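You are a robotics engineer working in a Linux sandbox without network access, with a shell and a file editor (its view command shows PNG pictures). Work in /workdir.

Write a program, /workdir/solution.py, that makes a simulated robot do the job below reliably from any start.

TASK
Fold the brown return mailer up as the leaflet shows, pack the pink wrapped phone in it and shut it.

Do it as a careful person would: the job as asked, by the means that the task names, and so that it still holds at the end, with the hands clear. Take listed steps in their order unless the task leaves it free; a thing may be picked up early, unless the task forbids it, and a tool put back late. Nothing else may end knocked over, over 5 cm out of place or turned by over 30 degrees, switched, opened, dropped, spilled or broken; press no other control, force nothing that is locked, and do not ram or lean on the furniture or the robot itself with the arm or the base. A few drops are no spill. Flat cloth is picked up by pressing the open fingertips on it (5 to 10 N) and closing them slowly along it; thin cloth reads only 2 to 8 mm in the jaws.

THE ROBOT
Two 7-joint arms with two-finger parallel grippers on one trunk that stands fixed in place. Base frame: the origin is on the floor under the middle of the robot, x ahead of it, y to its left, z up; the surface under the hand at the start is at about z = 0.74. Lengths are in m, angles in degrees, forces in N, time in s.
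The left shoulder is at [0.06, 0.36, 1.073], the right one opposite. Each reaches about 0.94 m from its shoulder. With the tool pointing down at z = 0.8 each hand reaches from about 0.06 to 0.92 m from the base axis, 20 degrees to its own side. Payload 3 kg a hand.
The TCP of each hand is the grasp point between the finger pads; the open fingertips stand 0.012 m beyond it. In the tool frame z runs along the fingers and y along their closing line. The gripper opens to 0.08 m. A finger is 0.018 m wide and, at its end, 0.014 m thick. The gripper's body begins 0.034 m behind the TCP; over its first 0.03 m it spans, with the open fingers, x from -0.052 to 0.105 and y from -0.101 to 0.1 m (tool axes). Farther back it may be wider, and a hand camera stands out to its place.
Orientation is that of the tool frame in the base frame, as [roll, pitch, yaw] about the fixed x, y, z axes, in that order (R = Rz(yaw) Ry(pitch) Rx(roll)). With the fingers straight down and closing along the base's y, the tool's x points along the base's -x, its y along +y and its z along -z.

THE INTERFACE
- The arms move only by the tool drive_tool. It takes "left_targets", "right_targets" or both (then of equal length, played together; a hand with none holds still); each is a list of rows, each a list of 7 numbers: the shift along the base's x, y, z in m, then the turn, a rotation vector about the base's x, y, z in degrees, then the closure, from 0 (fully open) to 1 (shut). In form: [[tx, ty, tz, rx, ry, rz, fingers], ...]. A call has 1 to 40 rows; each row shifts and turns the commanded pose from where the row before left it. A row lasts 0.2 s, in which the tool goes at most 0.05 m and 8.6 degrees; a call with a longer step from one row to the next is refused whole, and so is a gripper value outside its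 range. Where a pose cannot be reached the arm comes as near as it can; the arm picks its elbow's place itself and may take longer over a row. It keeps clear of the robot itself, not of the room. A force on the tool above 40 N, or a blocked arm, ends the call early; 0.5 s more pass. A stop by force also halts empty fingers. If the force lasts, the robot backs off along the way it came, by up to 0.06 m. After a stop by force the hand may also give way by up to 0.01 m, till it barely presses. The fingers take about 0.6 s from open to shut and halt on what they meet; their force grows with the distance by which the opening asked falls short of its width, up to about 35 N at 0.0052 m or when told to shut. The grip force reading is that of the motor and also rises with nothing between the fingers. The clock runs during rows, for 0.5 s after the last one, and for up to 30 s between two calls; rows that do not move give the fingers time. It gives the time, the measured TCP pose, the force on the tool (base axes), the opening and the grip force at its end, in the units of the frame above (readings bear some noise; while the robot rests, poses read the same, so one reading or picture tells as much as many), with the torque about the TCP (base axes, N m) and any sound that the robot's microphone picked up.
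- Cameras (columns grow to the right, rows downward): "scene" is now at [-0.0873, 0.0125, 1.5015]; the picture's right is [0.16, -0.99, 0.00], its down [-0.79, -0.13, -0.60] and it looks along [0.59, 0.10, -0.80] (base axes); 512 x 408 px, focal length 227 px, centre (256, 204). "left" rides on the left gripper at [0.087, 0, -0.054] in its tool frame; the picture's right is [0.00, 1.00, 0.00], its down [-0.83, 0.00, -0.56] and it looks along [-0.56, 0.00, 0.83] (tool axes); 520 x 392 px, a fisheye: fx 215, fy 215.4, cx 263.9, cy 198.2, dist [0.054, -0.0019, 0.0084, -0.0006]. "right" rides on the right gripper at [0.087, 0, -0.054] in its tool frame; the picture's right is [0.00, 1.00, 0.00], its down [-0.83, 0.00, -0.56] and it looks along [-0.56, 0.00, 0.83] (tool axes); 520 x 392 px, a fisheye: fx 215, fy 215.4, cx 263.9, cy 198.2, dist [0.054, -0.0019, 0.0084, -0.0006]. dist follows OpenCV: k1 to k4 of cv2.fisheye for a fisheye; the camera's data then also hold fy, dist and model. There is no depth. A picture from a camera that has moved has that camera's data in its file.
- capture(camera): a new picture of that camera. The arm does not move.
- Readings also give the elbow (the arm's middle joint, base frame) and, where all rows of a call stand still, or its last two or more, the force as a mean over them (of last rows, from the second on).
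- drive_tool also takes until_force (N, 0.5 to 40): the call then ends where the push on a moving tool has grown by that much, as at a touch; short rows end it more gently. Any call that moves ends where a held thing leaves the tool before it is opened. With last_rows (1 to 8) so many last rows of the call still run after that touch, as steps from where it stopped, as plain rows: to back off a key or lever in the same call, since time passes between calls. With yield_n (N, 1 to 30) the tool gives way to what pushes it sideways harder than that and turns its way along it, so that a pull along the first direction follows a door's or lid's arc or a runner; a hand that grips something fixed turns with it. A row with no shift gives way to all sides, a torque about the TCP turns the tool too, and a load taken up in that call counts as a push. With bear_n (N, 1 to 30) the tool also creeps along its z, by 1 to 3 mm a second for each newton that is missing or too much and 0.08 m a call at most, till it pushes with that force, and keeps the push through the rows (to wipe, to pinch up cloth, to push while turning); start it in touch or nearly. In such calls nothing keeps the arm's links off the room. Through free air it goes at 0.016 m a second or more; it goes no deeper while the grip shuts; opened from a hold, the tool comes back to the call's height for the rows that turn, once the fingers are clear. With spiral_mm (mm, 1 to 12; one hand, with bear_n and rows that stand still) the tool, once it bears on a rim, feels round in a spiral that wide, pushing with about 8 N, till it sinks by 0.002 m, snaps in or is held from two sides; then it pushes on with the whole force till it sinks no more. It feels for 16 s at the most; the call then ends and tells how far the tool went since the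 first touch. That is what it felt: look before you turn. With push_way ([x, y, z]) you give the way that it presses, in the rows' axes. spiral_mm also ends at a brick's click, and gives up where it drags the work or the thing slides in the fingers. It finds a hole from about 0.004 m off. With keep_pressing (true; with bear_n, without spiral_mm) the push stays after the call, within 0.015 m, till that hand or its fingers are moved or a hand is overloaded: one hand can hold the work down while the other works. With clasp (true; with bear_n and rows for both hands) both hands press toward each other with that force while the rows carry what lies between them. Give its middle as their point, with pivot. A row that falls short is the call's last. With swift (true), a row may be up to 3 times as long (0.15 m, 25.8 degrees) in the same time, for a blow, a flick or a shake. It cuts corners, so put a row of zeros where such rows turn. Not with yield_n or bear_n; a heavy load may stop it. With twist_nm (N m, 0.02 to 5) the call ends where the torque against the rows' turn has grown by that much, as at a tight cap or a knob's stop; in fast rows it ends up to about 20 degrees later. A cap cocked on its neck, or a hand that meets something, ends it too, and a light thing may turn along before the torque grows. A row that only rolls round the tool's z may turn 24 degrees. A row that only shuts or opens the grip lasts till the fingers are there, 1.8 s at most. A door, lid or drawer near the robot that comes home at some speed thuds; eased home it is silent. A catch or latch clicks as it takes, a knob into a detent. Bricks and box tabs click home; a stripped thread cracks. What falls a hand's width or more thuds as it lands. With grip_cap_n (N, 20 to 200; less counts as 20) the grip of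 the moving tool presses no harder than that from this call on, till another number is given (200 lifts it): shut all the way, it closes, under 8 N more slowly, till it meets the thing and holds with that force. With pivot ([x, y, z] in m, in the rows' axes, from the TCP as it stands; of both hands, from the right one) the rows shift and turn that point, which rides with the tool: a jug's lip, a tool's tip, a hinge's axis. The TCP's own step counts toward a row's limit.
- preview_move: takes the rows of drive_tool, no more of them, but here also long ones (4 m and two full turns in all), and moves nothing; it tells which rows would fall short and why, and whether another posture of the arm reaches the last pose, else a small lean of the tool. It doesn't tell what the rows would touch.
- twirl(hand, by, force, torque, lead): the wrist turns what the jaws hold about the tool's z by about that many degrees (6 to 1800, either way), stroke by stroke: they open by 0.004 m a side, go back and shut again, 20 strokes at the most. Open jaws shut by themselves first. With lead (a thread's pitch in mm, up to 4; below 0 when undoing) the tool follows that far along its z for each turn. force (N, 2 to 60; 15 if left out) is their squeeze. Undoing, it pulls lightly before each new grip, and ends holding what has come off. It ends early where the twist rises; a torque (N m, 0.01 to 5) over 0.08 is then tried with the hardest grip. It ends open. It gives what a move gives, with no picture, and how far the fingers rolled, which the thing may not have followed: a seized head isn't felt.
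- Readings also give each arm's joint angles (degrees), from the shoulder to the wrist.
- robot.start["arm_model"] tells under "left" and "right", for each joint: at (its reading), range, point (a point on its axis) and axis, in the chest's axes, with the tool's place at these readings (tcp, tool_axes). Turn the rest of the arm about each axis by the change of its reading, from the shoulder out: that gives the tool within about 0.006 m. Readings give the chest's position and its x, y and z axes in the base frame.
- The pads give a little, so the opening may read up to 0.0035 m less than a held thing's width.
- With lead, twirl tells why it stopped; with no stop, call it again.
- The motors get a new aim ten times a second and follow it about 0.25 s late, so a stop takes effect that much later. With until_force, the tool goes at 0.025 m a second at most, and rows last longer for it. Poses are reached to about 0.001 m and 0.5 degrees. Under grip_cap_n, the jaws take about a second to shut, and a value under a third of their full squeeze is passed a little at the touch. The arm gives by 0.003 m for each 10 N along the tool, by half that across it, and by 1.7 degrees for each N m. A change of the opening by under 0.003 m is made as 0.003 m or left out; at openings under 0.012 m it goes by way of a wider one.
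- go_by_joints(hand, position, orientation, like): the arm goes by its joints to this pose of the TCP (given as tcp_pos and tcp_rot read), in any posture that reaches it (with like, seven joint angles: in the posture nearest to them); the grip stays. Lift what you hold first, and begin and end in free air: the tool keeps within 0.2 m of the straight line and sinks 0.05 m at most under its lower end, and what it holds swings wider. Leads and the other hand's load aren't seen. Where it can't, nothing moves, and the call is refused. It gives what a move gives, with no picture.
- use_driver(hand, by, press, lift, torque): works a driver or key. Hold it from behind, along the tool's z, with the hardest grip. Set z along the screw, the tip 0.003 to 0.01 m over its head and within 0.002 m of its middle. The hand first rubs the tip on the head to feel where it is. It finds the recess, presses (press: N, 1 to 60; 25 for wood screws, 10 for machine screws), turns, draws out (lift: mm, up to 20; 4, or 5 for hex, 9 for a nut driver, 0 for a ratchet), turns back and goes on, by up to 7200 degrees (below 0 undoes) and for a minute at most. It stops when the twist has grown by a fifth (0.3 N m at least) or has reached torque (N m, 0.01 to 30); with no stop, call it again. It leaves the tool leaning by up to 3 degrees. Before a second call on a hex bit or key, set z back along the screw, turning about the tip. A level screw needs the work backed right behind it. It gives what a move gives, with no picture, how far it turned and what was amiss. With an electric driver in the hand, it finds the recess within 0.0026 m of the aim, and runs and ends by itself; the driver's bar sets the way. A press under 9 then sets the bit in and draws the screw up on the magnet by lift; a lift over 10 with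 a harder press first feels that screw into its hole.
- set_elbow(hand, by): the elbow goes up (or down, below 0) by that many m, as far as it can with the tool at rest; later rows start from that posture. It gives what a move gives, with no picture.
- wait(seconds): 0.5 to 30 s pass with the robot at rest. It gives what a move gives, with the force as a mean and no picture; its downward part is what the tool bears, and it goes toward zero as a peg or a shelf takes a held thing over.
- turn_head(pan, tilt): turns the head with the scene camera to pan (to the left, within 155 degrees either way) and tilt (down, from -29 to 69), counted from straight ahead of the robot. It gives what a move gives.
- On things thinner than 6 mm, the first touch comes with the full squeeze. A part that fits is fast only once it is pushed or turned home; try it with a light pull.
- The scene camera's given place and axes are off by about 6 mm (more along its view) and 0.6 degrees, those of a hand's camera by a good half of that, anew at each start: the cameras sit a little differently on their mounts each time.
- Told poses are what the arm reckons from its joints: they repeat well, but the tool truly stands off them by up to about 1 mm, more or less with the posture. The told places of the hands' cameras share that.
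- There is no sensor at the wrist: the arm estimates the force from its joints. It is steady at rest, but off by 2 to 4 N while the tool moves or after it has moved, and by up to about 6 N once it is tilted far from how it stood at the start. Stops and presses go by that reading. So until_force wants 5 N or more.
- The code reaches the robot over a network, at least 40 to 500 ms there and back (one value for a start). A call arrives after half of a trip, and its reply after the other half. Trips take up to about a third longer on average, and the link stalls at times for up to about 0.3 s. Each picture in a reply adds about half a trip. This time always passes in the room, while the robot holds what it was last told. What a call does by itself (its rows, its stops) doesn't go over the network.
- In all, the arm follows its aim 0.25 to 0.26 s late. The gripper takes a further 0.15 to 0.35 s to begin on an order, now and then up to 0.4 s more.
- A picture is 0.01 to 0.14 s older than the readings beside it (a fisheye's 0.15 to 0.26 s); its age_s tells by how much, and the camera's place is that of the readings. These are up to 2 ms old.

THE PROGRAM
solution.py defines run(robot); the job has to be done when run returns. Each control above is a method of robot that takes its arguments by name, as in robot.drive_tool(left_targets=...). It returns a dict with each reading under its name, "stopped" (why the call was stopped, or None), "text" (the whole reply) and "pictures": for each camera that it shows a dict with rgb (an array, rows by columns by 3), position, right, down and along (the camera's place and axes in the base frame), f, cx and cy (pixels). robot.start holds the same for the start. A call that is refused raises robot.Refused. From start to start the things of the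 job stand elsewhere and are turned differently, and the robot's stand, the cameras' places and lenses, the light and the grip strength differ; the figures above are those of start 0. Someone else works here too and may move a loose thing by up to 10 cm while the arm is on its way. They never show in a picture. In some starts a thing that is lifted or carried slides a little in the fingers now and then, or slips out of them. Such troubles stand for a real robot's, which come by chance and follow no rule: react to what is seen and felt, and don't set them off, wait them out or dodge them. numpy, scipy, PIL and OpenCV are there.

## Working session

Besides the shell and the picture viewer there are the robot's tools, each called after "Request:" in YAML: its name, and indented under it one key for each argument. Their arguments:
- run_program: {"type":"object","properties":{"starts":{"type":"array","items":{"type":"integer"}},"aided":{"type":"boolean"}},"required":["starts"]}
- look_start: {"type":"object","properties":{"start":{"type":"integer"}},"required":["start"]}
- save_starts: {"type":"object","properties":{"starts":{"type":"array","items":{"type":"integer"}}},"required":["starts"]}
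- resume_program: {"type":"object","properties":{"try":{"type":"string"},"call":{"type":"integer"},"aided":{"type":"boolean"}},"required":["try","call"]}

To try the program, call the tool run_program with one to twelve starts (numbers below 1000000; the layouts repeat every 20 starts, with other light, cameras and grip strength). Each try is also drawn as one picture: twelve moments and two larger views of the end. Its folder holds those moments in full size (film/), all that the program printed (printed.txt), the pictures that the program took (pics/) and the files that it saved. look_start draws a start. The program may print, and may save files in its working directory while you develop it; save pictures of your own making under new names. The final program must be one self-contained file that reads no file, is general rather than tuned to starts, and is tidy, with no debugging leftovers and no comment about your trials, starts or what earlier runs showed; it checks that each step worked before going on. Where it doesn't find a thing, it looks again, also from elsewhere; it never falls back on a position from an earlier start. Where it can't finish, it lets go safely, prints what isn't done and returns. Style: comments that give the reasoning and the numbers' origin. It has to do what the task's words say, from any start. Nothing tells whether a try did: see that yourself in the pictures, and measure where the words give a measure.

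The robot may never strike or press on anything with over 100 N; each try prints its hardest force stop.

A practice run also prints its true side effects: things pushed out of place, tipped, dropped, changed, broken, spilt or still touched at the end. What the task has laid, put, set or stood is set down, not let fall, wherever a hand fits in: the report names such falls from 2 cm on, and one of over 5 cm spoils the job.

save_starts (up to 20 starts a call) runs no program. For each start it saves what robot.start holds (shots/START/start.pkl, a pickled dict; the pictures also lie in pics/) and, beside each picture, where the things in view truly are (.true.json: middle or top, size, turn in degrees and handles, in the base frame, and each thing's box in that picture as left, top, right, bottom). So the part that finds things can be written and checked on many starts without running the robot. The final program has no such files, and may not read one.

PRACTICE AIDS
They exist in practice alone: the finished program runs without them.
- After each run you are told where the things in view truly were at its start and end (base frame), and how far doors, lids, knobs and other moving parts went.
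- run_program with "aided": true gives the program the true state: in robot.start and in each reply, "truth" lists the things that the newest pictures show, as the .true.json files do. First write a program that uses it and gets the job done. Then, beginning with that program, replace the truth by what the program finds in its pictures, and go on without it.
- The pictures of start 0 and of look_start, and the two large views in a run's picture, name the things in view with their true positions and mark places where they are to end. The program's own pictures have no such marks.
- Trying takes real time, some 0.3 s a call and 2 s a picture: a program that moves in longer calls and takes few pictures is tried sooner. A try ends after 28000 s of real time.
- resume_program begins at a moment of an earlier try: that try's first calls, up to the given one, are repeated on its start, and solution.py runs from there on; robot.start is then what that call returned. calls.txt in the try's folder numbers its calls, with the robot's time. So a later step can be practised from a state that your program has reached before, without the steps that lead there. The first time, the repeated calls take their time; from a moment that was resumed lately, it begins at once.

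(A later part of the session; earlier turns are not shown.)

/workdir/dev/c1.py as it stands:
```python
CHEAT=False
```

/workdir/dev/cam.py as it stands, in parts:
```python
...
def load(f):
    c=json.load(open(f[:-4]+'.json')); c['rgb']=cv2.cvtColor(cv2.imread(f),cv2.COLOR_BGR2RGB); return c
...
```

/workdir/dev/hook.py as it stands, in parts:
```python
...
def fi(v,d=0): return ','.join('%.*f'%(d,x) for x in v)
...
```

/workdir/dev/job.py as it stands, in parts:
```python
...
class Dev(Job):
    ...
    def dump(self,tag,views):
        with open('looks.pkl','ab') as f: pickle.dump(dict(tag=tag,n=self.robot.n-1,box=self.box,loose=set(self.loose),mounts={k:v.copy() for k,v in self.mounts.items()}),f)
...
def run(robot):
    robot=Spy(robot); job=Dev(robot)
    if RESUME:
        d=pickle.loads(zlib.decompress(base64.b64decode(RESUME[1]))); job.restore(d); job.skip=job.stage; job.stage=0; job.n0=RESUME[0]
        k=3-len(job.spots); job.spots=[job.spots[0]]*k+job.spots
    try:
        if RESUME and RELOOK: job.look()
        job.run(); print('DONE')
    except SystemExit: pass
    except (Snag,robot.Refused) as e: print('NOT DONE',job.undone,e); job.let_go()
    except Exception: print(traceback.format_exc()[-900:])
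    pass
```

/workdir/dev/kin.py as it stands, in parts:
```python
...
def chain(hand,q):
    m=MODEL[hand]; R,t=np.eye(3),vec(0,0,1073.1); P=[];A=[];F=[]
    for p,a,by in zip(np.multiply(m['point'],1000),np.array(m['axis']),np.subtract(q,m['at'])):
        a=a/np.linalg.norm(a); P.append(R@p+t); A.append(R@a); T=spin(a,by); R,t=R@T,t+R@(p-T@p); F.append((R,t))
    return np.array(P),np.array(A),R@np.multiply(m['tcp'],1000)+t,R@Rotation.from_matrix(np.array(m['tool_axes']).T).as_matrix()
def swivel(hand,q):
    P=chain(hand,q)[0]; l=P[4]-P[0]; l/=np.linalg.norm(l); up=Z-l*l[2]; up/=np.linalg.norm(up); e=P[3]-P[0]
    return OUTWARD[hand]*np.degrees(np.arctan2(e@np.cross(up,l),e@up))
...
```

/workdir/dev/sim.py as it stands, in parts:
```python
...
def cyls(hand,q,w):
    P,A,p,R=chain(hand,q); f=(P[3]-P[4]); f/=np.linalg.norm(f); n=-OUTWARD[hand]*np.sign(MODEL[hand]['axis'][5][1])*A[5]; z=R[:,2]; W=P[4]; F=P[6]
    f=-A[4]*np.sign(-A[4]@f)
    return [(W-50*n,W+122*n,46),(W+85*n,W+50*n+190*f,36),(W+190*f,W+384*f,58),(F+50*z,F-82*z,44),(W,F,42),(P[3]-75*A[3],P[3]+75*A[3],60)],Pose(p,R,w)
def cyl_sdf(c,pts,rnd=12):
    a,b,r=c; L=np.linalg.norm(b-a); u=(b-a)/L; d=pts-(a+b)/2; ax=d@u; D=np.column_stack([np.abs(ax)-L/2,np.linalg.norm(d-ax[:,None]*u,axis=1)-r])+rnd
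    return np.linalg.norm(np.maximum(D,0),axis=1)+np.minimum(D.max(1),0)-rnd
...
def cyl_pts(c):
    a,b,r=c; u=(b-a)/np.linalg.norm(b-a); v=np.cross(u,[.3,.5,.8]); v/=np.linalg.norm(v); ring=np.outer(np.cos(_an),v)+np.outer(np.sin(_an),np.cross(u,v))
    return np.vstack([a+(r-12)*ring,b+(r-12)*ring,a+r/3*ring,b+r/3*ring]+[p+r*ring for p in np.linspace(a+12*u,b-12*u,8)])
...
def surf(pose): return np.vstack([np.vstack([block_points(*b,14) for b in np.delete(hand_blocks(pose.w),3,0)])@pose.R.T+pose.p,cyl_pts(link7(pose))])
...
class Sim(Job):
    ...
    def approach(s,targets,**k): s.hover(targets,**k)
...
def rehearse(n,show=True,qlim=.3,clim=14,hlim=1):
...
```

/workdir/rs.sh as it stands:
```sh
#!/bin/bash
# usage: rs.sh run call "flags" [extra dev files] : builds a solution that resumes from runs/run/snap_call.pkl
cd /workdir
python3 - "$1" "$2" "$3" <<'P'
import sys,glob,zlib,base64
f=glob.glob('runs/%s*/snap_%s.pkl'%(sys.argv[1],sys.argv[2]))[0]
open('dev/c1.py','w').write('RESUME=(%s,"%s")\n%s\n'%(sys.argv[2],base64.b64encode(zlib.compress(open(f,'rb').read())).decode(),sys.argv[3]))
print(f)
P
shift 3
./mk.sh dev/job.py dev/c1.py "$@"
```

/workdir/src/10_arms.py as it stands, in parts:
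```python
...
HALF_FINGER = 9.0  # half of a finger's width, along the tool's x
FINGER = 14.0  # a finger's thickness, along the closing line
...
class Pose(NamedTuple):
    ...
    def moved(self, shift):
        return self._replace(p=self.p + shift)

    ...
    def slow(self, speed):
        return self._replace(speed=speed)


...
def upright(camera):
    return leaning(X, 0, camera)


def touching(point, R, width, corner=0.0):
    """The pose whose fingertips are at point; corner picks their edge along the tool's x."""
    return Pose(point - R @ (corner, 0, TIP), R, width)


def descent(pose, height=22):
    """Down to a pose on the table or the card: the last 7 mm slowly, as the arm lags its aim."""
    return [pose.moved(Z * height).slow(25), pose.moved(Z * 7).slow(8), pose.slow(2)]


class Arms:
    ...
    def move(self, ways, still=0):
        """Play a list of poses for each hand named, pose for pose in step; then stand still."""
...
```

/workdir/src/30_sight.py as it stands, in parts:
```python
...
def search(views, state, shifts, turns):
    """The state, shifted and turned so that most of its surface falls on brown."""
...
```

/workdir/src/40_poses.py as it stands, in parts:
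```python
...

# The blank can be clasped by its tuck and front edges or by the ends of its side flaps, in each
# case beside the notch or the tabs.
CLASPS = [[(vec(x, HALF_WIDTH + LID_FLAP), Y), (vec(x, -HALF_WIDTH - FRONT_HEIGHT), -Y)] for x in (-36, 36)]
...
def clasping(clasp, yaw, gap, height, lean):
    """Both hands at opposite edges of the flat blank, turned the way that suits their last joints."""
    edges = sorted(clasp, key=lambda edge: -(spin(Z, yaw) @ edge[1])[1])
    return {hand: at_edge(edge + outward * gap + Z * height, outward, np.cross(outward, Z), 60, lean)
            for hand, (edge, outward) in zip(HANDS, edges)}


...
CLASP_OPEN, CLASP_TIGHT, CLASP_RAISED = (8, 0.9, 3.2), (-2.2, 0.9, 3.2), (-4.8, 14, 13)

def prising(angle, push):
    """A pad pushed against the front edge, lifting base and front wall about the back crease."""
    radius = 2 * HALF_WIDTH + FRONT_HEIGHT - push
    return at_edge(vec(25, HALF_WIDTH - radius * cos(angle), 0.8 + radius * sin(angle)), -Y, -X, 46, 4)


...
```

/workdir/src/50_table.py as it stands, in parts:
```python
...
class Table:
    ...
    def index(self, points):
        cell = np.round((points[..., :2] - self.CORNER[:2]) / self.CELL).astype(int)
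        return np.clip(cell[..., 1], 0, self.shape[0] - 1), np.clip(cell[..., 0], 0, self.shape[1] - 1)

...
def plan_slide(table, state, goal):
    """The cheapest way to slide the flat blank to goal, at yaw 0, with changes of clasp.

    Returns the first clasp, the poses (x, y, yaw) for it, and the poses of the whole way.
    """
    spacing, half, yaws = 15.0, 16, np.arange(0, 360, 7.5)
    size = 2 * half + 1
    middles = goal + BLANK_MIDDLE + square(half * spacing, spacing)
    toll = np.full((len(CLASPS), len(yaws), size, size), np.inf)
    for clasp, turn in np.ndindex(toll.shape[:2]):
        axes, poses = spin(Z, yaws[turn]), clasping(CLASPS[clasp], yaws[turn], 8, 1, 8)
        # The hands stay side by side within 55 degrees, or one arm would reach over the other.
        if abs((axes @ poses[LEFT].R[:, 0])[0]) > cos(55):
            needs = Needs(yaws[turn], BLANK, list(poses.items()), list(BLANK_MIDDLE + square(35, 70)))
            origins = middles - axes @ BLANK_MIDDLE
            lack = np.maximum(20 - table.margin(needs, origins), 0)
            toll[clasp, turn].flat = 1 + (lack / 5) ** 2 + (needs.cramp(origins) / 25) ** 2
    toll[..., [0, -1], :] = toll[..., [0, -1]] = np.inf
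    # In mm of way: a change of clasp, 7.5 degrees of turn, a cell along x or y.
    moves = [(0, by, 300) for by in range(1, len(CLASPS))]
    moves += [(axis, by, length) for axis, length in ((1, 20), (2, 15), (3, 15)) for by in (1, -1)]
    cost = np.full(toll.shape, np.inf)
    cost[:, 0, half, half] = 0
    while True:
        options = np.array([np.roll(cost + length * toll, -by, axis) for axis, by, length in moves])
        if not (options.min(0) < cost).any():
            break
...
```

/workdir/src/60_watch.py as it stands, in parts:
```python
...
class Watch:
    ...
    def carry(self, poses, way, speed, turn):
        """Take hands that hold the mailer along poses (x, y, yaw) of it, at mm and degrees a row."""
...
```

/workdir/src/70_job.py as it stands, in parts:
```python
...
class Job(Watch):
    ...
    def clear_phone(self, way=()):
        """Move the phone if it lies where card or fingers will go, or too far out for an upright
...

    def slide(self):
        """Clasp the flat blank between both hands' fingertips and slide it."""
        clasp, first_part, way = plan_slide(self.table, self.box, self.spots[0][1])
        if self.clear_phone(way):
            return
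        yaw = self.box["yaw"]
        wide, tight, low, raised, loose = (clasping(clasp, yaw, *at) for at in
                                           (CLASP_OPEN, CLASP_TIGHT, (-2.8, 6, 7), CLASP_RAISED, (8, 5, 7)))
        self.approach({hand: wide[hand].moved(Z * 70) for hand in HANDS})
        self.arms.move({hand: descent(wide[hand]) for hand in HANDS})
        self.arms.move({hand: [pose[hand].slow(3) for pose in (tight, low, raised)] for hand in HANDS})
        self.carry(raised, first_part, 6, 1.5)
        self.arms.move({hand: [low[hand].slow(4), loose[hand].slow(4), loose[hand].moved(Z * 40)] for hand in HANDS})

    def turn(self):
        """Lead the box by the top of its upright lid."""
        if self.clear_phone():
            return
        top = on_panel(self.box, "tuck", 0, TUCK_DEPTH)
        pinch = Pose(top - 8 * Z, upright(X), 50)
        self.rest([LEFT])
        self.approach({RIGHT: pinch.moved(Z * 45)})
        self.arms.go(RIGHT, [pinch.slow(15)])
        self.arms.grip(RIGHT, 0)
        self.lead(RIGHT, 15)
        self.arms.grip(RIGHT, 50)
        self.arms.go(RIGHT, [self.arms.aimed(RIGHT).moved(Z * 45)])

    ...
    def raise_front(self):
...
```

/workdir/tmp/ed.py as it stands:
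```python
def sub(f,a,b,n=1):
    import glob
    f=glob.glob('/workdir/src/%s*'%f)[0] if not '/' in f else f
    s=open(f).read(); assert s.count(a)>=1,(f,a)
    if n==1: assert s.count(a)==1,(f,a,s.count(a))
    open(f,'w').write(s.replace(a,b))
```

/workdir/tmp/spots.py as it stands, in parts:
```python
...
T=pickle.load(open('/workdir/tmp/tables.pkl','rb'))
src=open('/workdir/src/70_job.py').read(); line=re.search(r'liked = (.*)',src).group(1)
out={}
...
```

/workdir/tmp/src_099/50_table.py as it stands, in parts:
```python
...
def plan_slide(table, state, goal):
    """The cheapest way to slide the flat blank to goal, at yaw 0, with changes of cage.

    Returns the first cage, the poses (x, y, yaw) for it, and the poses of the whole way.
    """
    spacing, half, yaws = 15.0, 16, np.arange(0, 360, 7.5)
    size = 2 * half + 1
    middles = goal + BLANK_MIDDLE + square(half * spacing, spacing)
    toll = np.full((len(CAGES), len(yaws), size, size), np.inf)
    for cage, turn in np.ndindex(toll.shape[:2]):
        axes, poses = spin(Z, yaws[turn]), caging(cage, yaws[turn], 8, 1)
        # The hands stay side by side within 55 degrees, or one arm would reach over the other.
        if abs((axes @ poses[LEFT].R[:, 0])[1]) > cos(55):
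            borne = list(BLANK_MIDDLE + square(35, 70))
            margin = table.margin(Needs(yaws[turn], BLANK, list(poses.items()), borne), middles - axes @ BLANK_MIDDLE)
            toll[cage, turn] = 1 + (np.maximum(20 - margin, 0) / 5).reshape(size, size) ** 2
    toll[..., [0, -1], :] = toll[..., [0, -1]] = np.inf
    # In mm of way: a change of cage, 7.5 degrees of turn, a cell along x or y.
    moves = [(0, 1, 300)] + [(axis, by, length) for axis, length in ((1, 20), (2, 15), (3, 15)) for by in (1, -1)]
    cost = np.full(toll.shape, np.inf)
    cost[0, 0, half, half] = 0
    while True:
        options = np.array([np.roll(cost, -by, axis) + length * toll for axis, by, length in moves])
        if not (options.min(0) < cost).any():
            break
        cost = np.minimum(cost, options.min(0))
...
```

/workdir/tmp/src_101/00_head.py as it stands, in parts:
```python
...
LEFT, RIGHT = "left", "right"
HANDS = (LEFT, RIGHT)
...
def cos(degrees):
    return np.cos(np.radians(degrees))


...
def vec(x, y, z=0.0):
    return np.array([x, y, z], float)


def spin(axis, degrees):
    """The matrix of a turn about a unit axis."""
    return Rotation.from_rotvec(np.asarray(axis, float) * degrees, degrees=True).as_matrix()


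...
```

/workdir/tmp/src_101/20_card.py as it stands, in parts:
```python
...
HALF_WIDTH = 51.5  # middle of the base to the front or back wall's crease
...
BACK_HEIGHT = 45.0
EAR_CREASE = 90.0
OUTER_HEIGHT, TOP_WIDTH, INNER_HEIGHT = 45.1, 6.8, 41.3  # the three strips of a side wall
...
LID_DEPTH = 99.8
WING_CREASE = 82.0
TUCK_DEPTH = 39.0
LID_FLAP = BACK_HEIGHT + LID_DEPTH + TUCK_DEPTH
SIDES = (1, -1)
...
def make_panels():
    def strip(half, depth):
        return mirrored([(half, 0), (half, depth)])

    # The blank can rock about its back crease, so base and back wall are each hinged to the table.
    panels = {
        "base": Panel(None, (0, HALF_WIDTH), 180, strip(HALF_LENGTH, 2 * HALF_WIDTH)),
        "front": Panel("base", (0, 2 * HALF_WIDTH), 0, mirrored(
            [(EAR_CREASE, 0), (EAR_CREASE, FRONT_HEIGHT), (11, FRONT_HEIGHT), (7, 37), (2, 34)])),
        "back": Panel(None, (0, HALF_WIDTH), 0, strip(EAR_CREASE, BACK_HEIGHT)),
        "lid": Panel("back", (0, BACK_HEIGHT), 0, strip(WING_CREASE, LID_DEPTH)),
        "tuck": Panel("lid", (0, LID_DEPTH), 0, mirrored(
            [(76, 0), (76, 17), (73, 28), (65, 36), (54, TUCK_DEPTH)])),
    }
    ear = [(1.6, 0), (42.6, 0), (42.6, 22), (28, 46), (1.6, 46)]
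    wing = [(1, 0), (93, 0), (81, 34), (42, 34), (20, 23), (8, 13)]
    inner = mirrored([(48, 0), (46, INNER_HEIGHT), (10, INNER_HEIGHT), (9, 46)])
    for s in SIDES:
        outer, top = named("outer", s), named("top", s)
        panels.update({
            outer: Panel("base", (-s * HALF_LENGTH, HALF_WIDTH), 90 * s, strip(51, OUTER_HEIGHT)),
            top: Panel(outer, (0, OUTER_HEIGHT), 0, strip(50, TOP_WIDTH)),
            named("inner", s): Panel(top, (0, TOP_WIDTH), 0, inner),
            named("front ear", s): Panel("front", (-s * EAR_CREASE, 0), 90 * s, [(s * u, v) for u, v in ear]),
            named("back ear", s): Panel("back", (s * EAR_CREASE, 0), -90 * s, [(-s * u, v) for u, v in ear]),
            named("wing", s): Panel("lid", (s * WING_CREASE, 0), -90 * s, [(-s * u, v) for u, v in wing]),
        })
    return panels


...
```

```bash
cd /workdir; cp -r src tmp/src_103; cat > /tmp/e.py <<'P'
exec(open('tmp/ed.py').read())
s=open('src/40_poses.py').read()
a=s.index('# The blank can be clasped by its tuck'); b=s.index('def prising')
s=s[:a]+'''def make_cages():
    """Shut fingers in two opposite inner corners of the flat blank leave it no way out.

    A corner is given by its place, the way it opens, and the side for the hand's camera.
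    """
    cages = []
    for side in SIDES:
        by_ear, opens = vec(side * (EAR_CREASE + EAR_LENGTH), -50), vec(side, -1)
        by_tuck = vec(-side * TUCK_HALF_WIDTH, HALF_WIDTH + BACK_HEIGHT + LID_DEPTH)
        for opposite, axis in ((by_tuck, X), (by_tuck, Y), (-by_ear, X), (-by_ear, Y)):
            cages.append([(by_ear, opens, opens * axis), (opposite, -opens, -opens * axis)])
    return cages


CAGES = make_cages()


def caging(cage, yaw, gap):
    """The fingertips stay 1 mm over the table, so that they overlap the card's edge by 2 mm."""
    poses = {}
    for hand, (corner, opens, camera) in zip(HANDS, sorted(cage, key=lambda own: -(spin(Z, yaw) @ own[0])[1])):
        R = upright(camera)
        poses[hand] = touching(corner + opens * (np.abs(R @ (HALF_FINGER, FINGER, 0)) + gap) + Z, R, 0)
    return poses


'''+s[b:]
open('src/40_poses.py','w').write(s)
sub('20','EAR_CREASE = 90.0','EAR_CREASE, EAR_LENGTH = 90.0, 46.0')
sub('20','TUCK_DEPTH = 39.0','TUCK_DEPTH, TUCK_HALF_WIDTH = 39.0, 76.0')
sub('20','[(76, 0), (76, 17), (73, 28)','[(TUCK_HALF_WIDTH, 0), (TUCK_HALF_WIDTH, 17), (73, 28)')
sub('20','(28, 46), (1.6, 46)]','(28, EAR_LENGTH), (1.6, EAR_LENGTH)]')
s=open('src/50_table.py').read()
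s=s.replace('CLASPS','CAGES').replace('changes of clasp','changes of cage').replace('first clasp','first cage').replace('change of clasp','change of cage')
s=s.replace('for clasp, turn in','for cage, turn in').replace('toll[clasp, turn]','toll[cage, turn]')
s=s.replace('clasping(CAGES[clasp], yaws[turn], 8, 1, 8)','caging(CAGES[cage], yaws[turn], 5)')
s=s.replace('''        if abs((axes @ poses[LEFT].R[:, 0])[0]) > cos(55):''','''        line = axes @ (poses[LEFT].p - poses[RIGHT].p)
        if line[1] > cos(55) * np.linalg.norm(line):''')
s=s.replace('clasping(CAGES[first], state["yaw"], *CLASP_OPEN)','caging(CAGES[first], state["yaw"], 5)')
open('src/50_table.py','w').write(s)
s=open('src/70_job.py').read()
a=s.index('    def slide(self)'); b=s.index('    def turn(self)')
s=s[:a]+'''    def slide(self):
        """Cage the flat blank between both hands' fingertips and slide it."""
        cage, first_part, way = plan_slide(self.table, self.box, self.spots[0][1])
        if self.clear_phone(way):
            return
        wide, tight = (caging(cage, self.box["yaw"], gap) for gap in (5, -0.3))
        self.approach({hand: wide[hand].moved(Z * 70) for hand in HANDS})
        self.arms.move({hand: descent(wide[hand]) + [tight[hand].slow(2)] for hand in HANDS})
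        self.carry(tight, first_part, 6, 1.5)
        self.arms.move({hand: [wide[hand].slow(3), wide[hand].moved(Z * 40)] for hand in HANDS})

'''+s[b:]
open('src/70_job.py','w').write(s)
P
python3 /tmp/e.py; cat tmp/ed.py; cat dev/sim.py | cut -c1-220
```

```text
def sub(f,a,b,n=1):
    import glob
    f=glob.glob('/workdir/src/%s*'%f)[0] if not '/' in f else f
    s=open(f).read(); assert s.count(a)>=1,(f,a)
    if n==1: assert s.count(a)==1,(f,a,s.count(a))
    open(f,'w').write(s.replace(a,b))
# offline kinematic rehearsal of the job
exec(open('/workdir/dev/off.py').read()); exec(open('/workdir/dev/kin.py').read())
import inspect
LIM=np.array(MODEL[LEFT]['range'])
def cyls(hand,q,w):
    P,A,p,R=chain(hand,q); f=(P[3]-P[4]); f/=np.linalg.norm(f); n=-OUTWARD[hand]*np.sign(MODEL[hand]['axis'][5][1])*A[5]; z=R[:,2]; W=P[4]; F=P[6]
    f=-A[4]*np.sign(-A[4]@f)
    return [(W-50*n,W+122*n,46),(W+85*n,W+50*n+190*f,36),(W+190*f,W+384*f,58),(F+50*z,F-82*z,44),(W,F,42),(P[3]-75*A[3],P[3]+75*A[3],60)],Pose(p,R,w)
def cyl_sdf(c,pts,rnd=12):
    a,b,r=c; L=np.linalg.norm(b-a); u=(b-a)/L; d=pts-(a+b)/2; ax=d@u; D=np.column_stack([np.abs(ax)-L/2,np.linalg.norm(d-ax[:,None]*u,axis=1)-r])+rnd
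    return np.linalg.norm(np.maximum(D,0),axis=1)+np.minimum(D.max(1),0)-rnd
_an=np.radians(np.arange(0,360,20))
def cyl_pts(c):
    a,b,r=c; u=(b-a)/np.linalg.norm(b-a); v=np.cross(u,[.3,.5,.8]); v/=np.linalg.norm(v); ring=np.outer(np.cos(_an),v)+np.outer(np.sin(_an),np.cross(u,v))
    return np.vstack([a+(r-12)*ring,b+(r-12)*ring,a+r/3*ring,b+r/3*ring]+[p+r*ring for p in np.linspace(a+12*u,b-12*u,8)])
def blockdist(pose,pts):
    l=((pts-pose.p)@pose.R)[:,None]; B=np.delete(hand_blocks(pose.w),3,0); D=np.maximum(B[:,0]-l,l-B[:,1]); return np.linalg.norm(np.maximum(D,0),axis=2)+np.minimum(D.max(2),0)
def link7(p): return (p.p-100*p.R[:,2],p.p-158*p.R[:,2],44)
def surf(pose): return np.vstack([np.vstack([block_points(*b,14) for b in np.delete(hand_blocks(pose.w),3,0)])@pose.R.T+pose.p,cyl_pts(link7(pose))])
def clearance(q,w):
    (a,pa),(b,pb)=(cyls(h,q[h],w[h]) for h in HANDS)
    if np.linalg.norm(pa.p-pb.p)>420: return 99,'',99,''
    sa,sb=surf(pa),surf(pb); A=np.vstack([sa]+[cyl_pts(c) for c in a]); B=np.vstack([sb]+[cyl_pts(c) for c in b])
    g=min([(cyl_sdf(c,B).min(),'L%d'%i) for i,c in enumerate(a)]+[(cyl_sdf(c,A).min(),'R%d'%i) for i,c in enumerate(b)])
    d,e=np.r_[blockdist(pa,sb).min(0),cyl_sdf(link7(pa),sb).min()],np.r_[blockdist(pb,sa).min(0),cyl_sdf(link7(pb),sa).min()]
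    return (*g,min(d.min(),e.min()),'%d.%d'%(d.argmin(),e.argmin()))
class Fake:
    class Refused(Exception): pass
    def __init__(s,q=None):
        s.q={h:np.array(MODEL[h]['at'],float) for h in HANDS}; s.w={h:80. for h in HANDS}; s.t=0; s.rec=[]; s.short={}
        s.start=dict(s.reply(),arm_model=MODEL)
    def reply(s):
        d=dict(t=s.t,stopped=None,text='click')
        for h in HANDS:
            _,_,p,R=chain(h,s.q[h]); d.update({h+'_tcp_pos':list(p/1000),h+'_tcp_rot':list(Rotation.from_matrix(R).as_euler('xyz',degrees=True)),h+'_gripper_width':s.w[h]/1000,h+'_ft_force':np.zeros(3),h+'_joint angles':
        return d
    def where(s):
        f=sys._getframe(2); out=[]
        while f:
            if f.f_code.co_qualname.startswith(('Job.','Watch.')) and f.f_code.co_name not in('until','run','<lambda>','fly','fly_by_stages','fly_in_base','plan'): out.append('%s:%d'%(f.f_code.co_name,f.f_lineno-f.f_code
            f=f.f_back
        return '<'.join(out[:2])
    def drive_tool(s,**kw):
        rows={h:kw[h+'_targets'] for h in HANDS if h+'_targets' in kw}; n=len(next(iter(rows.values()))); wh=s.where(); aim={h:chain(h,s.q[h])[2:] for h in rows}
        for i in range(n):
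            for h in rows:
                r=rows[h][i]; p,R=aim[h]; aim[h]=p+np.multiply(r[:3],1000),Rotation.from_rotvec(r[3:6],degrees=True).as_matrix()@R
                if any(r[:6]):
                    s.q[h]=track(h,s.q[h],*aim[h],n=2); _,_,p,R=chain(h,s.q[h]); e=max(np.linalg.norm(p-aim[h][0]),2*np.degrees(Rotation.from_matrix(R@aim[h][1].T).magnitude()))
                    if e>1.5: s.short[wh,h]=max(e,s.short.get((wh,h),0))
                s.w[h]=80*(1-r[6])
            if i%2==0 or i==n-1: s.rec.append((wh,{h:s.q[h].copy() for h in HANDS},dict(s.w)))
        s.t+=.2*n+.8; return s.reply()
    def go_by_joints(s,hand,position,orientation,like):
        if list(like)==list(PLAIN_POSTURE):
            print('  RESET',hand,s.where()); s.q[hand]=track(hand,like,np.multiply(position,1000),Rotation.from_euler('xyz',orientation,degrees=True).as_matrix()); return s.reply()
        a,b=s.q[hand],np.array(like); p=chain(hand,a)[2]; dev=max(np.linalg.norm(chain(hand,a+(b-a)*k)[2]-p) for k in(.25,.5,.75,1))
        s.devs=getattr(s,'devs',[])+['%s%d/%d(%s)'%(hand[0],a[2],dev,s.where())]*int(dev>28); s.q[hand]=b; s.t+=2; s.swings=getattr(s,'swings',0)+1; return s.reply()
    def set_elbow(s,hand,by):
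        q=s.q[hand]; P,_,p,R=chain(hand,q); sw=swivel(hand,q); sw0=sw; z=P[3][2]+1000*by
        for _ in range(30):
            sw+=3*np.sign(sw0)*-np.sign(by)
            if by>0 and abs(sw)<5: break
            def res(q): _,_,pc,Rc=chain(hand,q); return np.r_[pc-p,200*(Rc-R).ravel(),3*wrap(swivel(hand,q)-sw)]
            o=least_squares(res,q,bounds=(LIM+[.5,-.5]).T,max_nfev=20)
            if o.cost>1: break
            q=o.x
            if by<0 and chain(hand,q)[0][3][2]<z: break
        s.devs=getattr(s,'devs',[])+['%s:sw%d>%d'%(hand[0],sw0,sw)]*int(by<0); s.q[hand]=q; s.t+=2; return s.reply()
    def wait(s,seconds): s.t+=seconds; return s.reply()
class Open:
    def best_spot(s,needs,liked): return liked
class Sim(Job):
    def __init__(s,robot,n):
        super().__init__(robot); top,things,state,phone=TABLES[n]; s.phone=Phone(*phone); s.table=mktable(top,things); s.first=dict(flat_blank(0,0,0,740),**state)
    def capture(s,cameras=0): return []
    def survey(s):
        arms=s.arms; arms.reach({hand: arms.aimed(hand)._replace(p=vec(430, arms.aimed(hand).p[1], 335)) for hand in HANDS},30); arms.reach(REST,30)
        s.believe(s.first); s.look_out(0)
        try: s.feel_table()
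        except Snag: pass
        s.look_out(90)
    def plan(s): super().plan(); s.given=[fi(o[:2]) for n,o in s.spots]
    given=None
    def look(s): s.look_out(0); s.loose.clear()
    def approach(s,targets,**k): s.hover(targets,**k)
    def holds_phone(s): return True
    def shut(s): return s.box["lid"]>90
    def centre_phone(s,place): s.phone=Phone(s.arms.origin,0)
    def wing_done(s,side): return s.box[named("wing",side)]>65
    def lead(s,hand,lift):
        super().lead(hand,lift)
        if hand==LEFT: s.phone=Phone(s.arms.origin,0)
    def slide(s):
        c,a,w=plan_slide(s.table,s.box,s.spots[0][1]); s.cages=getattr(s,'cages',[])+['%s:%d/%d'%('tTS'[[c is k for k in CLASPS].index(True)],len(a),len(w))]; super().slide()
    def clear_phone(s,way=()):
        r=super().clear_phone(way)
        if r: s.cages=getattr(s,'cages',[])+['park '+fi([*s.phone.middle[:2],s.phone.yaw])]
        return r
def find_phone(views,floor): return JOB.phone
TABLES=pickle.load(open('/workdir/tmp/tables.pkl','rb'))
def rehearse(n,show=True,qlim=.3,clim=14,hlim=1):
    global JOB
    r=Fake(); JOB=Sim(r,n)
    try: JOB.run()
    except Snag as e: print('SNAG',JOB.undone,e)
    print(n,JOB.given,*getattr(JOB,'cages',[]))
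    worst={}
    for wh,q,w in r.rec:
        d=worst.setdefault(wh,{})
        for h in HANDS:
            m=np.minimum(q[h]-LIM[:,0],LIM[:,1]-q[h]); j=m.argmin()
            if m[j]<min(qlim,d.get(h,(99,))[0]): d[h]=(m[j],'%s q%d=%.0f'%(h[0],j+1,q[h][j]))
            if (wh,h) in r.short: d['s'+h]=(0,'SHORT %s %.0f'%(h[0],r.short[wh,h]))
        c,k,hh,hk=clearance(q,w)
        if c<min(clim,d.get('c',(99,))[0]): d['c']=(c,'gap %.0f %s'%(c,k))
        if hh<min(hlim,d.get('h',(99,))[0]): d['h']=(hh,'hh %.0f %s'%(hh,hk))
    last=None
    for wh,d in worst.items():
        t='; '.join(v[1] for v in d.values())
        if d and show and t!=last: print(' ',wh,t)
        last=t
    return r
if __name__=='__main__':
    for a in sys.argv[2:]: exec(a)
    for sp in eval(sys.argv[1]):
        r=rehearse(sp); print('  t%.0f'%r.t,r.swings,flush=True)
```

```bash
cd /workdir; export OMP_NUM_THREADS=1; python3 - <<'P'
s=open('dev/sim.py').read()
s=s.replace("'%s:%d/%d'%('tTS'[[c is k for k in CLASPS].index(True)],len(a),len(w))","'%d:%d/%d>%s'%([c is k for k in CAGES].index(True),len(a),len(w),fi(a[-1]))")
s=s.replace("def rehearse(n,","ONLY=False\ndef rehearse(n,").replace("    given=None\n","    given=None\n    def raise_front(s):\n        if ONLY: raise SystemExit\n        super().raise_front()\n").replace("    except Snag as e: print('SNAG'","    except SystemExit: pass\n    except Snag as e: print('SNAG'")
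open('dev/sim.py','w').write(s)
P
time python3 dev/sim.py "[19,14]" "ONLY=True"; ./rs.sh 103_start19 59 "STOP=2"
```

```text
19 ['420,110', '445,110', '370,90'] 1:14/22>398,20,-8 park 606,-234,300 1:14/22>398,20,-8 4:12/10>420,110,0
  t165 26
14 ['400,110', '405,90', '370,90'] 6:36/58>372,-45,-60 park 600,-232,180 6:36/58>372,-45,-60 0:15/24>415,-10,0 4:13/11>400,110,0
  t205 28
runs/103_start19/snap_59.pkl
built 2092
real	0m55.434s
user	0m52.580s
sys	0m2.743s
```

Request:
resume_program:
  try: "103_start19"
  call: 59
  aided: true

```text
start 19: the program ran to its end; ended at 212 s after 52 calls; force stops 0; side effects: none; picture: runs/104_start19/film.png
truly, at the start (base frame, m): brown return mailer middle [0.358, 0.084, 0.741], turned -77.0 degrees; pink wrapped phone middle [0.436, -0.154, 0.751], turned 120.0 degrees; brown return mailer inside top [0.362, 0.085, 0.743], turned -77.0 degrees; brown return mailer left lid wing middle [0.48, 0.213, 0.741], turned to 0.0 degrees (shut 90.0, open 0.0); tape dispenser middle [0.81, -0.23, 0.776], turned -98.0 degrees; brown return mailer left back ear middle [0.403, 0.21, 0.741], turned to 0.0 degrees (shut 90.0, open 0.0); red front shell middle [0.464, -0.318, 0.751], turned -90.0 degrees; leaflet middle [0.736, 0.17, 0.873], turned -98.0 degrees; brown return mailer lid middle [0.501, 0.118, 0.741], turned to -0.0 degrees (shut 90.0, open 0.0); brown return mailer tuck flap middle [0.568, 0.133, 0.741], turned to -0.0 degrees (shut 90.0, open 0.0); brown return mailer left inner wall middle [0.32, 0.247, 0.741], turned to 0.0 degrees (shut 90.0, open 0.0); brown return mailer left wall top middle [0.326, 0.222, 0.741], turned to 0.0 degrees (shut 90.0, open 0.0); brown return mailer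 left outer wall middle [0.332, 0.197, 0.741], turned to -0.0 degrees (shut 90.0, open 0.0); brown return mailer back wall middle [0.43, 0.101, 0.741], turned to -0.0 degrees (shut 90.0, open 0.0); green keypad board middle [0.464, -0.403, 0.754], turned -90.0 degrees; brown return mailer left front ear middle [0.262, 0.176, 0.741], turned to -0.0 degrees (shut 90.0, open 0.0)
truly, at the end (base frame, m): brown return mailer middle [0.421, 0.11, 0.741], turned 1.0 degrees; pink wrapped phone middle [0.615, -0.245, 0.751], turned 120.0 degrees; brown return mailer inside top [0.421, 0.114, 0.743], turned 1.0 degrees; brown return mailer tuck flap middle [0.418, 0.325, 0.742], turned to 0.0 degrees (shut 90.0, open 0.0); brown return mailer front wall middle [0.422, 0.036, 0.742], turned to 0.1 degrees (shut 90.0, open 0.0); brown return mailer lid middle [0.419, 0.256, 0.742], turned to 0.0 degrees (shut 90.0, open 0.0); brown return mailer right lid wing middle [0.517, 0.259, 0.742], turned to 0.0 degrees (shut 90.0, open 0.0); brown return mailer left lid wing middle [0.321, 0.257, 0.742], turned to 0.2 degrees (shut 90.0, open 0.0); brown return mailer left front ear middle [0.31, 0.036, 0.742], turned to 0.1 degrees (shut 90.0, open 0.0); brown return mailer right front ear middle [0.534, 0.038, 0.742], turned to 0.1 degrees (shut 90.0, open 0.0); brown return mailer back wall middle [0.42, 0.184, 0.742], turned to 0.1 degrees (shut 90.0, open 0.0); brown return mailer left outer wall middle [0.305, 0.108, 0.742], turned to 0.3 degrees (shut 90.0, open 0.0); brown return mailer right outer wall middle [0.537, 0.111, 0.742], turned to 0.2 degrees (shut 90.0, open 0.0); brown return mailer right back ear middle [0.532, 0.184, 0.742], turned to 0.1 degrees (shut 90.0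, open 0.0); brown return mailer left back ear middle [0.308, 0.181, 0.742], turned to 0.1 degrees (shut 90.0, open 0.0); brown return mailer left wall top middle [0.279, 0.108, 0.742], turned to -0.1 degrees (shut 90.0, open 0.0)
truly, parts that move: brown return mailer left lid wing turns from 90 (shut) to 0 (open) degrees: 0 at the start, 0 to 0.2 on the way, 0.2 at the end; brown return mailer left back ear turns from 90 (shut) to 0 (open) degrees: 0 at the start, 0 to 0.1 on the way, 0.1 at the end; brown return mailer lid turns from 90 (shut) to 0 (open) degrees: -0 at the start, -0 to -0 on the way, 0 at the end; brown return mailer tuck flap turns from 90 (shut) to 0 (open) degrees: -0 at the start, -0 to -0 on the way, 0 at the end; brown return mailer left inner wall turns from 90 (shut) to 0 (open) degrees: 0 at the start, 0 to 0.1 on the way, 0.1 at the end; brown return mailer left wall top turns from 90 (shut) to 0 (open) degrees: 0 at the start, -0.1 to 0.1 on the way, -0.1 at the end; brown return mailer left outer wall turns from 90 (shut) to 0 (open) degrees: -0 at the start, -0 to 0.3 on the way, 0.3 at the end; brown return mailer back wall turns from 90 (shut) to 0 (open) degrees: -0 at the start, -0 to 0.1 on the way, 0.1 at the end
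Trying again to slide the blank to a free spot: a pose is out of reach
 2:n90 397,21,-8   ; 2:n111 421,109,1   ;
```

```bash
cd /workdir; python3 tmp/lg.py 104_start19 0 60 -q | grep -v go_b | cut -c1-330
```

```text
0 star 107 l:-156,79,220 F1,1,-1 w80 q80,-67,-74,159,-60,64,-34 r:157,6,220 F-1,1,1 w80 q-74,25,110,150,-25,35,-34  | 358,85,-77 taken
3 driv 117 l:-125,145,219 F0,-1,1 w0 q90,-39,-76,146,-40,53,-84 r:156,-29,220 F-2,1,0 w0 q-89,22,128,154,-23,37,8  | 358,85,-77
5 driv 121 l:-95,210,219 F1,-3,-0 w0 q109,-40,-90,132,-49,59,-117 r:156,-64,220 F0,2,1 w0 q-78,32,120,154,-36,50,60  | 358,85,-77
6 driv 123 l:-95,209,82 F2,-1,0 w0 q127,-46,-115,132,-64,46,-109 r:156,-64,83 F-2,1,-0 w0 q-21,16,59,155,-40,21,61  | 358,85,-77
12 driv 132 l:-91,205,12 F-1,2,0 w0 q134,-53,-125,128,-74,43,-103 r:152,-57,13 F2,-1,1 w0 q-23,42,54,145,-80,34,88  | 358,86,-77
13 driv 140 l:-89,205,13 F-1,1,1 w0 q127,-37,-128,153,-86,29,-37 r:152,-59,13 F1,0,1 w0 q-28,54,54,126,-72,43,13  | 383,28,-25
14 driv 144 l:-91,204,12 F-2,2,0 w0 q128,-36,-127,159,-94,28,-8 r:152,-57,13 F1,-2,0 w0 q-24,60,56,115,-71,49,-8  | 398,21,-8
15 driv 146 l:-95,209,40 F-0,-1,-0 w0 q121,-27,-120,163,-84,23,-15 r:157,-63,53 F-1,3,0 w0 q-27,56,60,117,-66,51,-10  | 397,21,-8 left hand out of reach, approached as far as the arm can: row 4 (row 4: the arm would meet the robot's body; short by 0.013 m and 0.0 degrees)
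16 driv 148 l:-95,209,39 F1,-1,1 w14 q121,-27,-120,163,-84,23,-15 r:157,-63,53 F-0,2,1 w0 q-27,56,60,117,-66,51,-10  | 397,21,-8
17 driv 149  | 397,21,-8 left hand out of reach, approached as far as the arm can: row 1 (row 1: the arm would meet the robot's body; short by 0.011 m and 0.0 degrees)
18 driv 150 l:-95,209,39 F1,-1,1 w28 q121,-27,-120,163,-84,23,-15  | 397,21,-8
19 driv 151 r:157,-63,53 F-0,2,0 w0 q-27,56,60,117,-66,51,-10  | 397,21,-8 left hand out of reach, approached as far as the arm can: row 1 (row 1: the arm would meet the robot's body; short by 0.011 m and 0.0 degrees)
20 driv 153 l:-95,209,39 F1,-1,0 w28 q121,-27,-120,163,-84,23,-15 r:157,-63,53 F-0,2,1 w14 q-27,56,60,117,-66,51,-10  | 397,21,-8
21 driv 156 l:-95,209,39 F-0,-2,-1 w28 q121,-27,-120,163,-84,23,-15 r:158,-63,220 F1,2,-1 w14 q-40,44,80,118,-50,64,-18  | 397,21,-8
22 driv 157 r:158,-62,220 F0,1,0 w14 q-40,44,80,118,-50,64,-18  | 397,21,-8 left hand out of reach, approached as far as the arm can: row 1 (row 1: the arm would meet the robot's body; short by 0.036 m and 0.0 degrees)
23 driv 158 r:158,-63,220 F0,1,0 w14 q-40,44,80,118,-50,64,-18  | 397,21,-8 left hand out of reach, approached as far as the arm can: row 1 (row 1: the arm would meet the robot's body; short by 0.036 m and 0.0 degrees)
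24 driv 160 r:158,-63,220 F1,1,0 w14 q-40,44,80,118,-50,64,-18  | 397,21,-8 left hand out of reach, approached as far as the arm can: row 1 (row 1: the arm would meet the robot's body; short by 0.036 m and 0.0 degrees)
25 driv 161  | 397,21,-8 left hand out of reach, approached as far as the arm can: row 1 (row 1: the arm would meet the robot's body; short by 0.038 m and 0.0 degrees)
27 driv 166 l:-19,281,278 F-0,-2,1 w80 q62,-49,-54,154,-36,62,-53 r:90,-89,220 F0,2,1 w80 q-56,45,92,134,-51,56,-18  | 397,21,-8
28 driv 168 l:-20,201,220 F-0,-1,1 w80 q74,-41,-63,160,-36,44,-47 r:23,-116,220 F-0,1,-0 w80 q-70,50,101,149,-55,50,-17  | 397,21,-8
33 driv 178 l:34,208,219 F-0,-2,-1 w0 q92,-41,-76,146,-43,55,-90 r:-63,-93,220 F1,1,0 w0 q-85,28,129,158,-32,38,30  | 397,21,-8
34 driv 181 l:90,215,219 F-0,-2,1 w0 q106,-46,-85,136,-53,63,-133 r:-149,-70,221 F1,2,-0 w0 q-84,24,143,157,-20,44,84  | 397,21,-8
37 driv 186 l:90,215,83 F1,-1,2 w0 q122,-49,-111,136,-69,49,-126 r:-150,-70,84 F1,2,0 w0 q-18,21,68,156,-52,25,106  | 397,21,-8
42 driv 192 l:88,209,12 F0,-0,1 w0 q130,-55,-122,132,-79,45,-120 r:-147,-61,13 F-1,0,1 w0 q22,26,27,150,-60,13,114  | 398,20,-7
43 driv 198 l:87,209,13 F1,-0,1 w0 q117,-51,-123,137,-80,42,-123 r:-147,-62,13 F0,-0,-0 w0 q24,32,30,138,-50,20,98  | 421,110,1
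44 driv 200 l:93,214,53 F-1,-1,-1 w0 q111,-47,-116,139,-73,44,-127 r:-152,-67,53 F0,2,0 w0 q18,25,37,143,-42,22,93  | 421,110,1
47 driv 205 l:93,213,219 F-0,-2,-0 w0 q87,-42,-81,141,-51,60,-139 r:-152,-66,219 F0,2,2 w0 q-38,33,100,142,-42,54,93  | 421,110,1
48 driv 208 l:48,208,219 F1,-1,0 w80 q74,-39,-72,149,-39,54,-102 r:-78,-92,220 F0,2,1 w80 q-44,46,97,141,-57,55,47  | 421,110,1
49 driv 210 l:2,203,220 F0,-2,-1 w80 q58,-40,-61,160,-32,46,-64 r:-3,-116,220 F-0,2,1 w80 q-47,59,93,135,-64,59,-6  | 421,110,1
```

```bash
cd /workdir; cat dev/kin.py | cut -c1-200; cat > tmp/ev.py <<'P'
exec(open('/workdir/dev/sim.py').read().split("class Fake")[0])
import json,glob,re
EV=[];OK=[]
for f in sorted(glob.glob('/workdir/runs/*/log.jsonl')):
    for l in open(f):
        e=json.loads(l)
        if 'left_joint angles' not in e: continue
        t=' '.join(e.get('extra',[]))
        for h in HANDS:
            q=np.array(e[h+'_joint angles'])
            if re.search(h+r" hand[^|]{0,120}robot's body",t): EV.append((f.split('/')[-2],e['n'],h,q))
            else: OK.append((h,tuple(np.round(q))))
OK=list(set(OK)); print(len(EV),len(OK))
pickle.dump((EV,OK),open('/workdir/tmp/ev.pkl','wb'))
print(np.round(chain(LEFT,np.zeros(7))[0]),np.round(chain(LEFT,np.zeros(7))[1],2))
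last=None
for r,n,h,q in EV:
    if last is not None and np.abs(q-last).max()<3: continue
    last=q; P,A,p,R=chain(h,q); c,_=cyls(h,q,80)
    print(r,n,h[0],fi(q),'tcp',fi(p),'W',fi(P[4]-P[0]),'bulge',fi(c[0][1]-P[0]),'sw%.0f'%swivel(h,q),'cam',fi(R[:,0],1))
P
python3 tmp/ev.py
```

```text
import pickle
MODEL=pickle.load(open('/workdir/shots/17/start.pkl','rb'))['arm_model']
LIM=np.array(MODEL[LEFT]['range'])
def chain(hand,q):
    m=MODEL[hand]; R,t=np.eye(3),vec(0,0,1073.1); P=[];A=[];F=[]
    for p,a,by in zip(np.multiply(m['point'],1000),np.array(m['axis']),np.subtract(q,m['at'])):
        a=a/np.linalg.norm(a); P.append(R@p+t); A.append(R@a); T=spin(a,by); R,t=R@T,t+R@(p-T@p); F.append((R,t))
    return np.array(P),np.array(A),R@np.multiply(m['tcp'],1000)+t,R@Rotation.from_matrix(np.array(m['tool_axes']).T).as_matrix()
def swivel(hand,q):
    P=chain(hand,q)[0]; l=P[4]-P[0]; l/=np.linalg.norm(l); up=Z-l*l[2]; up/=np.linalg.norm(up); e=P[3]-P[0]
    return OUTWARD[hand]*np.degrees(np.arctan2(e@np.cross(up,l),e@up))
def track(hand,q,p,R,n=40,pull=0,q0=None):
    q=np.array(q,float); _,_,p0,R0=chain(hand,q); rv=Rotation.from_matrix(R@R0.T).as_rotvec()
    for s in list(np.linspace(0,1,n+1)[1:])+[1,1]:
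        P,A,pc,Rc=chain(hand,q); J=np.vstack([np.cross(A,pc-P).T/1000,A.T])
        e=np.r_[(p0+(p-p0)*s-pc)/1000,Rotation.from_matrix(Rotation.from_rotvec(rv*s).as_matrix()@R0@Rc.T).as_rotvec()]
        free=np.ones(7,bool); dq=np.zeros(7)
        for _ in range(3):
            Jf=J[:,free]; dq[free]=np.degrees(Jf.T@np.linalg.solve(Jf@Jf.T+1e-4*np.eye(6),e-J[:,~free]@np.radians(dq[~free])))
            c=np.clip(q+dq,LIM[:,0]+1,LIM[:,1]-1); over=(np.abs(c-q-dq)>1e-9)&free
            if not over.any(): break
            dq[over]=(c-q)[over]; free&=~over
        q=np.clip(q+dq*min(1,20/np.abs(dq).max().clip(1e-9)),LIM[:,0]+1,LIM[:,1]-1)
    return q
42 7837
[[  60.  360. 1073.]
 [  60.  360. 1073.]
 [  60.  360. 1389.]
 [ 142.  360. 1389.]
 [  60.  360. 1773.]
 [  60.  360. 1773.]
 [ -28.  360. 1880.]] [[ 0.  0. -1.]
 [-0.  1.  0.]
 [-0. -0. -1.]
 [-0.  1. -0.]
 [-0. -0. -1.]
 [-0.  1. -0.]
 [-0. -0. -1.]]
100_start1 103 l -108,34,119,174,-54,37,10 tcp 309,231,874 W 208,-51,8 bulge 100,-108,8 sw29 cam -0.6,0.8,0.0
100_start1 113 l 81,-13,-69,174,-48,16,6 tcp 309,231,828 W 204,-54,-39 bulge 99,-116,-38 sw12 cam -0.6,0.8,-0.0
101_start1 63 l 107,-9,-97,169,-39,9,-104 tcp 355,233,823 W 229,-49,-50 bulge 139,-130,-47 sw9 cam 0.9,0.5,-0.0
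102_start10 73 l 96,-8,-98,171,-33,9,-127 tcp 360,300,815 W 223,-3,-54 bulge 159,-107,-49 sw8 cam 0.9,0.4,-0.0
102_start10 88 l 83,-12,-87,170,-43,13,-120 tcp 361,301,825 W 229,6,-45 bulge 153,-89,-42 sw12 cam 0.9,0.4,-0.0
102_start10 103 l 96,-7,-96,172,-31,8,-128 tcp 359,300,816 W 220,-6,-54 bulge 158,-111,-50 sw7 cam 0.9,0.4,-0.0
102_start2 71 l 94,-34,-110,162,-78,29,-122 tcp 374,322,799 W 267,47,-71 bulge 164,-18,-68 sw33 cam 1.0,-0.0,0.0
103_start19 136 l 141,-21,-119,163,-90,14,-35 tcp 286,143,801 W 238,-113,-73 bulge 122,-76,-85 sw19 cam 0.8,0.6,0.0
104_start19 15 l 121,-27,-120,163,-84,23,-15 tcp 331,241,780 W 259,-31,-87 bulge 138,-47,-87 sw25 cam 0.1,1.0,-0.0
```

```bash
cd /workdir; cat > tmp/ev2.py <<'P'
exec(open('/workdir/dev/sim.py').read().split("class Fake")[0])
EV,OK=pickle.load(open('/workdir/tmp/ev.pkl','rb'))
E=[];last=None
for r,n,h,q in EV:
    if last is not None and np.abs(q-last).max()<3: continue
    last=q;E.append((h,q))
def pts(h,q):
    c,p=cyls(h,q,80); P,A,_,_=chain(h,q)
    return [cyl_pts(c[i]) for i in (0,1,3,4)]+[surf(p)],P,A
def dist(h,q,a,b,r):
    S,P,A=pts(h,q); sh=(P[0]+a*A[1],P[0]+b*A[1],r)
    return [cyl_sdf(sh,s).min() for s in S]
near=[(h,np.array(q)) for h,q in OK if np.linalg.norm(np.subtract(*chain(h,q)[0][[4,0]]))<300]
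print(len(near))
for a,b in((-120,120),(-120,0),(0,120)):
    print(a,b)
    for h,q in E: print('  ',fi(q),fi(dist(h,q,a,b,55)))
    d=np.array([min(dist(h,q,a,b,55)[:2]) for h,q in near]); o=np.argsort(d)[:12]
    print('  ok',fi(d[o]))
    if a==-b:
        for i in o: print('     ',near[i][0][0],fi(near[i][1]),'%.0f'%d[i])
P
python3 tmp/ev2.py
```

```text
862
-120 120
   -108,34,119,174,-54,37,10 25,16,128,64,111
   81,-13,-69,174,-48,16,6 20,9,130,66,139
   107,-9,-97,169,-39,9,-104 25,27,153,92,149
   96,-8,-98,171,-33,9,-127 25,24,146,82,155
   83,-12,-87,170,-43,13,-120 19,13,143,83,152
   96,-7,-96,172,-31,8,-128 26,22,144,80,153
   94,-34,-110,162,-78,29,-122 30,29,163,121,173
   141,-21,-119,163,-90,14,-35 24,22,143,113,156
   121,-27,-120,163,-84,23,-15 25,24,153,116,160
  ok 2,7,8,13,14,14,14,15,16,16,16,17
      l 69,-44,-86,174,-37,21,-67 2
      l 69,-44,-86,173,-37,21,-67 7
      l 81,-13,-69,174,-48,16,6 8
      l 82,-10,-85,171,-40,12,-122 13
      l 82,-12,-86,170,-44,14,-119 14
      l 82,-12,-86,170,-44,13,-120 14
      l 80,-10,-83,171,-40,12,-122 14
      l 83,-12,-87,170,-43,13,-120 15
      r -63,3,91,174,-25,7,52 16
      r -63,3,91,174,-25,7,53 16
      r -92,16,112,172,-48,21,68 16
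      r -64,2,93,174,-24,7,52 17
-120 0
   -108,34,119,174,-54,37,10 25,16,128,64,111
   81,-13,-69,174,-48,16,6 86,93,221,168,211
   107,-9,-97,169,-39,9,-104 140,145,270,209,247
   96,-8,-98,171,-33,9,-127 137,142,262,199,259
   83,-12,-87,170,-43,13,-120 122,130,256,199,257
   96,-7,-96,172,-31,8,-128 137,141,261,197,258
   94,-34,-110,162,-78,29,-122 147,146,279,236,285
   141,-21,-119,163,-90,14,-35 129,130,256,221,240
   121,-27,-120,163,-84,23,-15 131,133,263,223,239
  ok 24,26,27,27,27,27,30,31,32,32,35,35
0 120
   -108,34,119,174,-54,37,10 77,84,207,159,184
   81,-13,-69,174,-48,16,6 20,9,130,66,139
   107,-9,-97,169,-39,9,-104 25,27,153,92,149
   96,-8,-98,171,-33,9,-127 25,24,146,82,155
   83,-12,-87,170,-43,13,-120 19,13,143,83,152
   96,-7,-96,172,-31,8,-128 26,22,144,80,153
   94,-34,-110,162,-78,29,-122 30,29,163,121,173
   141,-21,-119,163,-90,14,-35 24,22,143,113,156
   121,-27,-120,163,-84,23,-15 25,24,153,116,160
  ok 2,7,8,13,14,14,14,15,16,16,16,17
```

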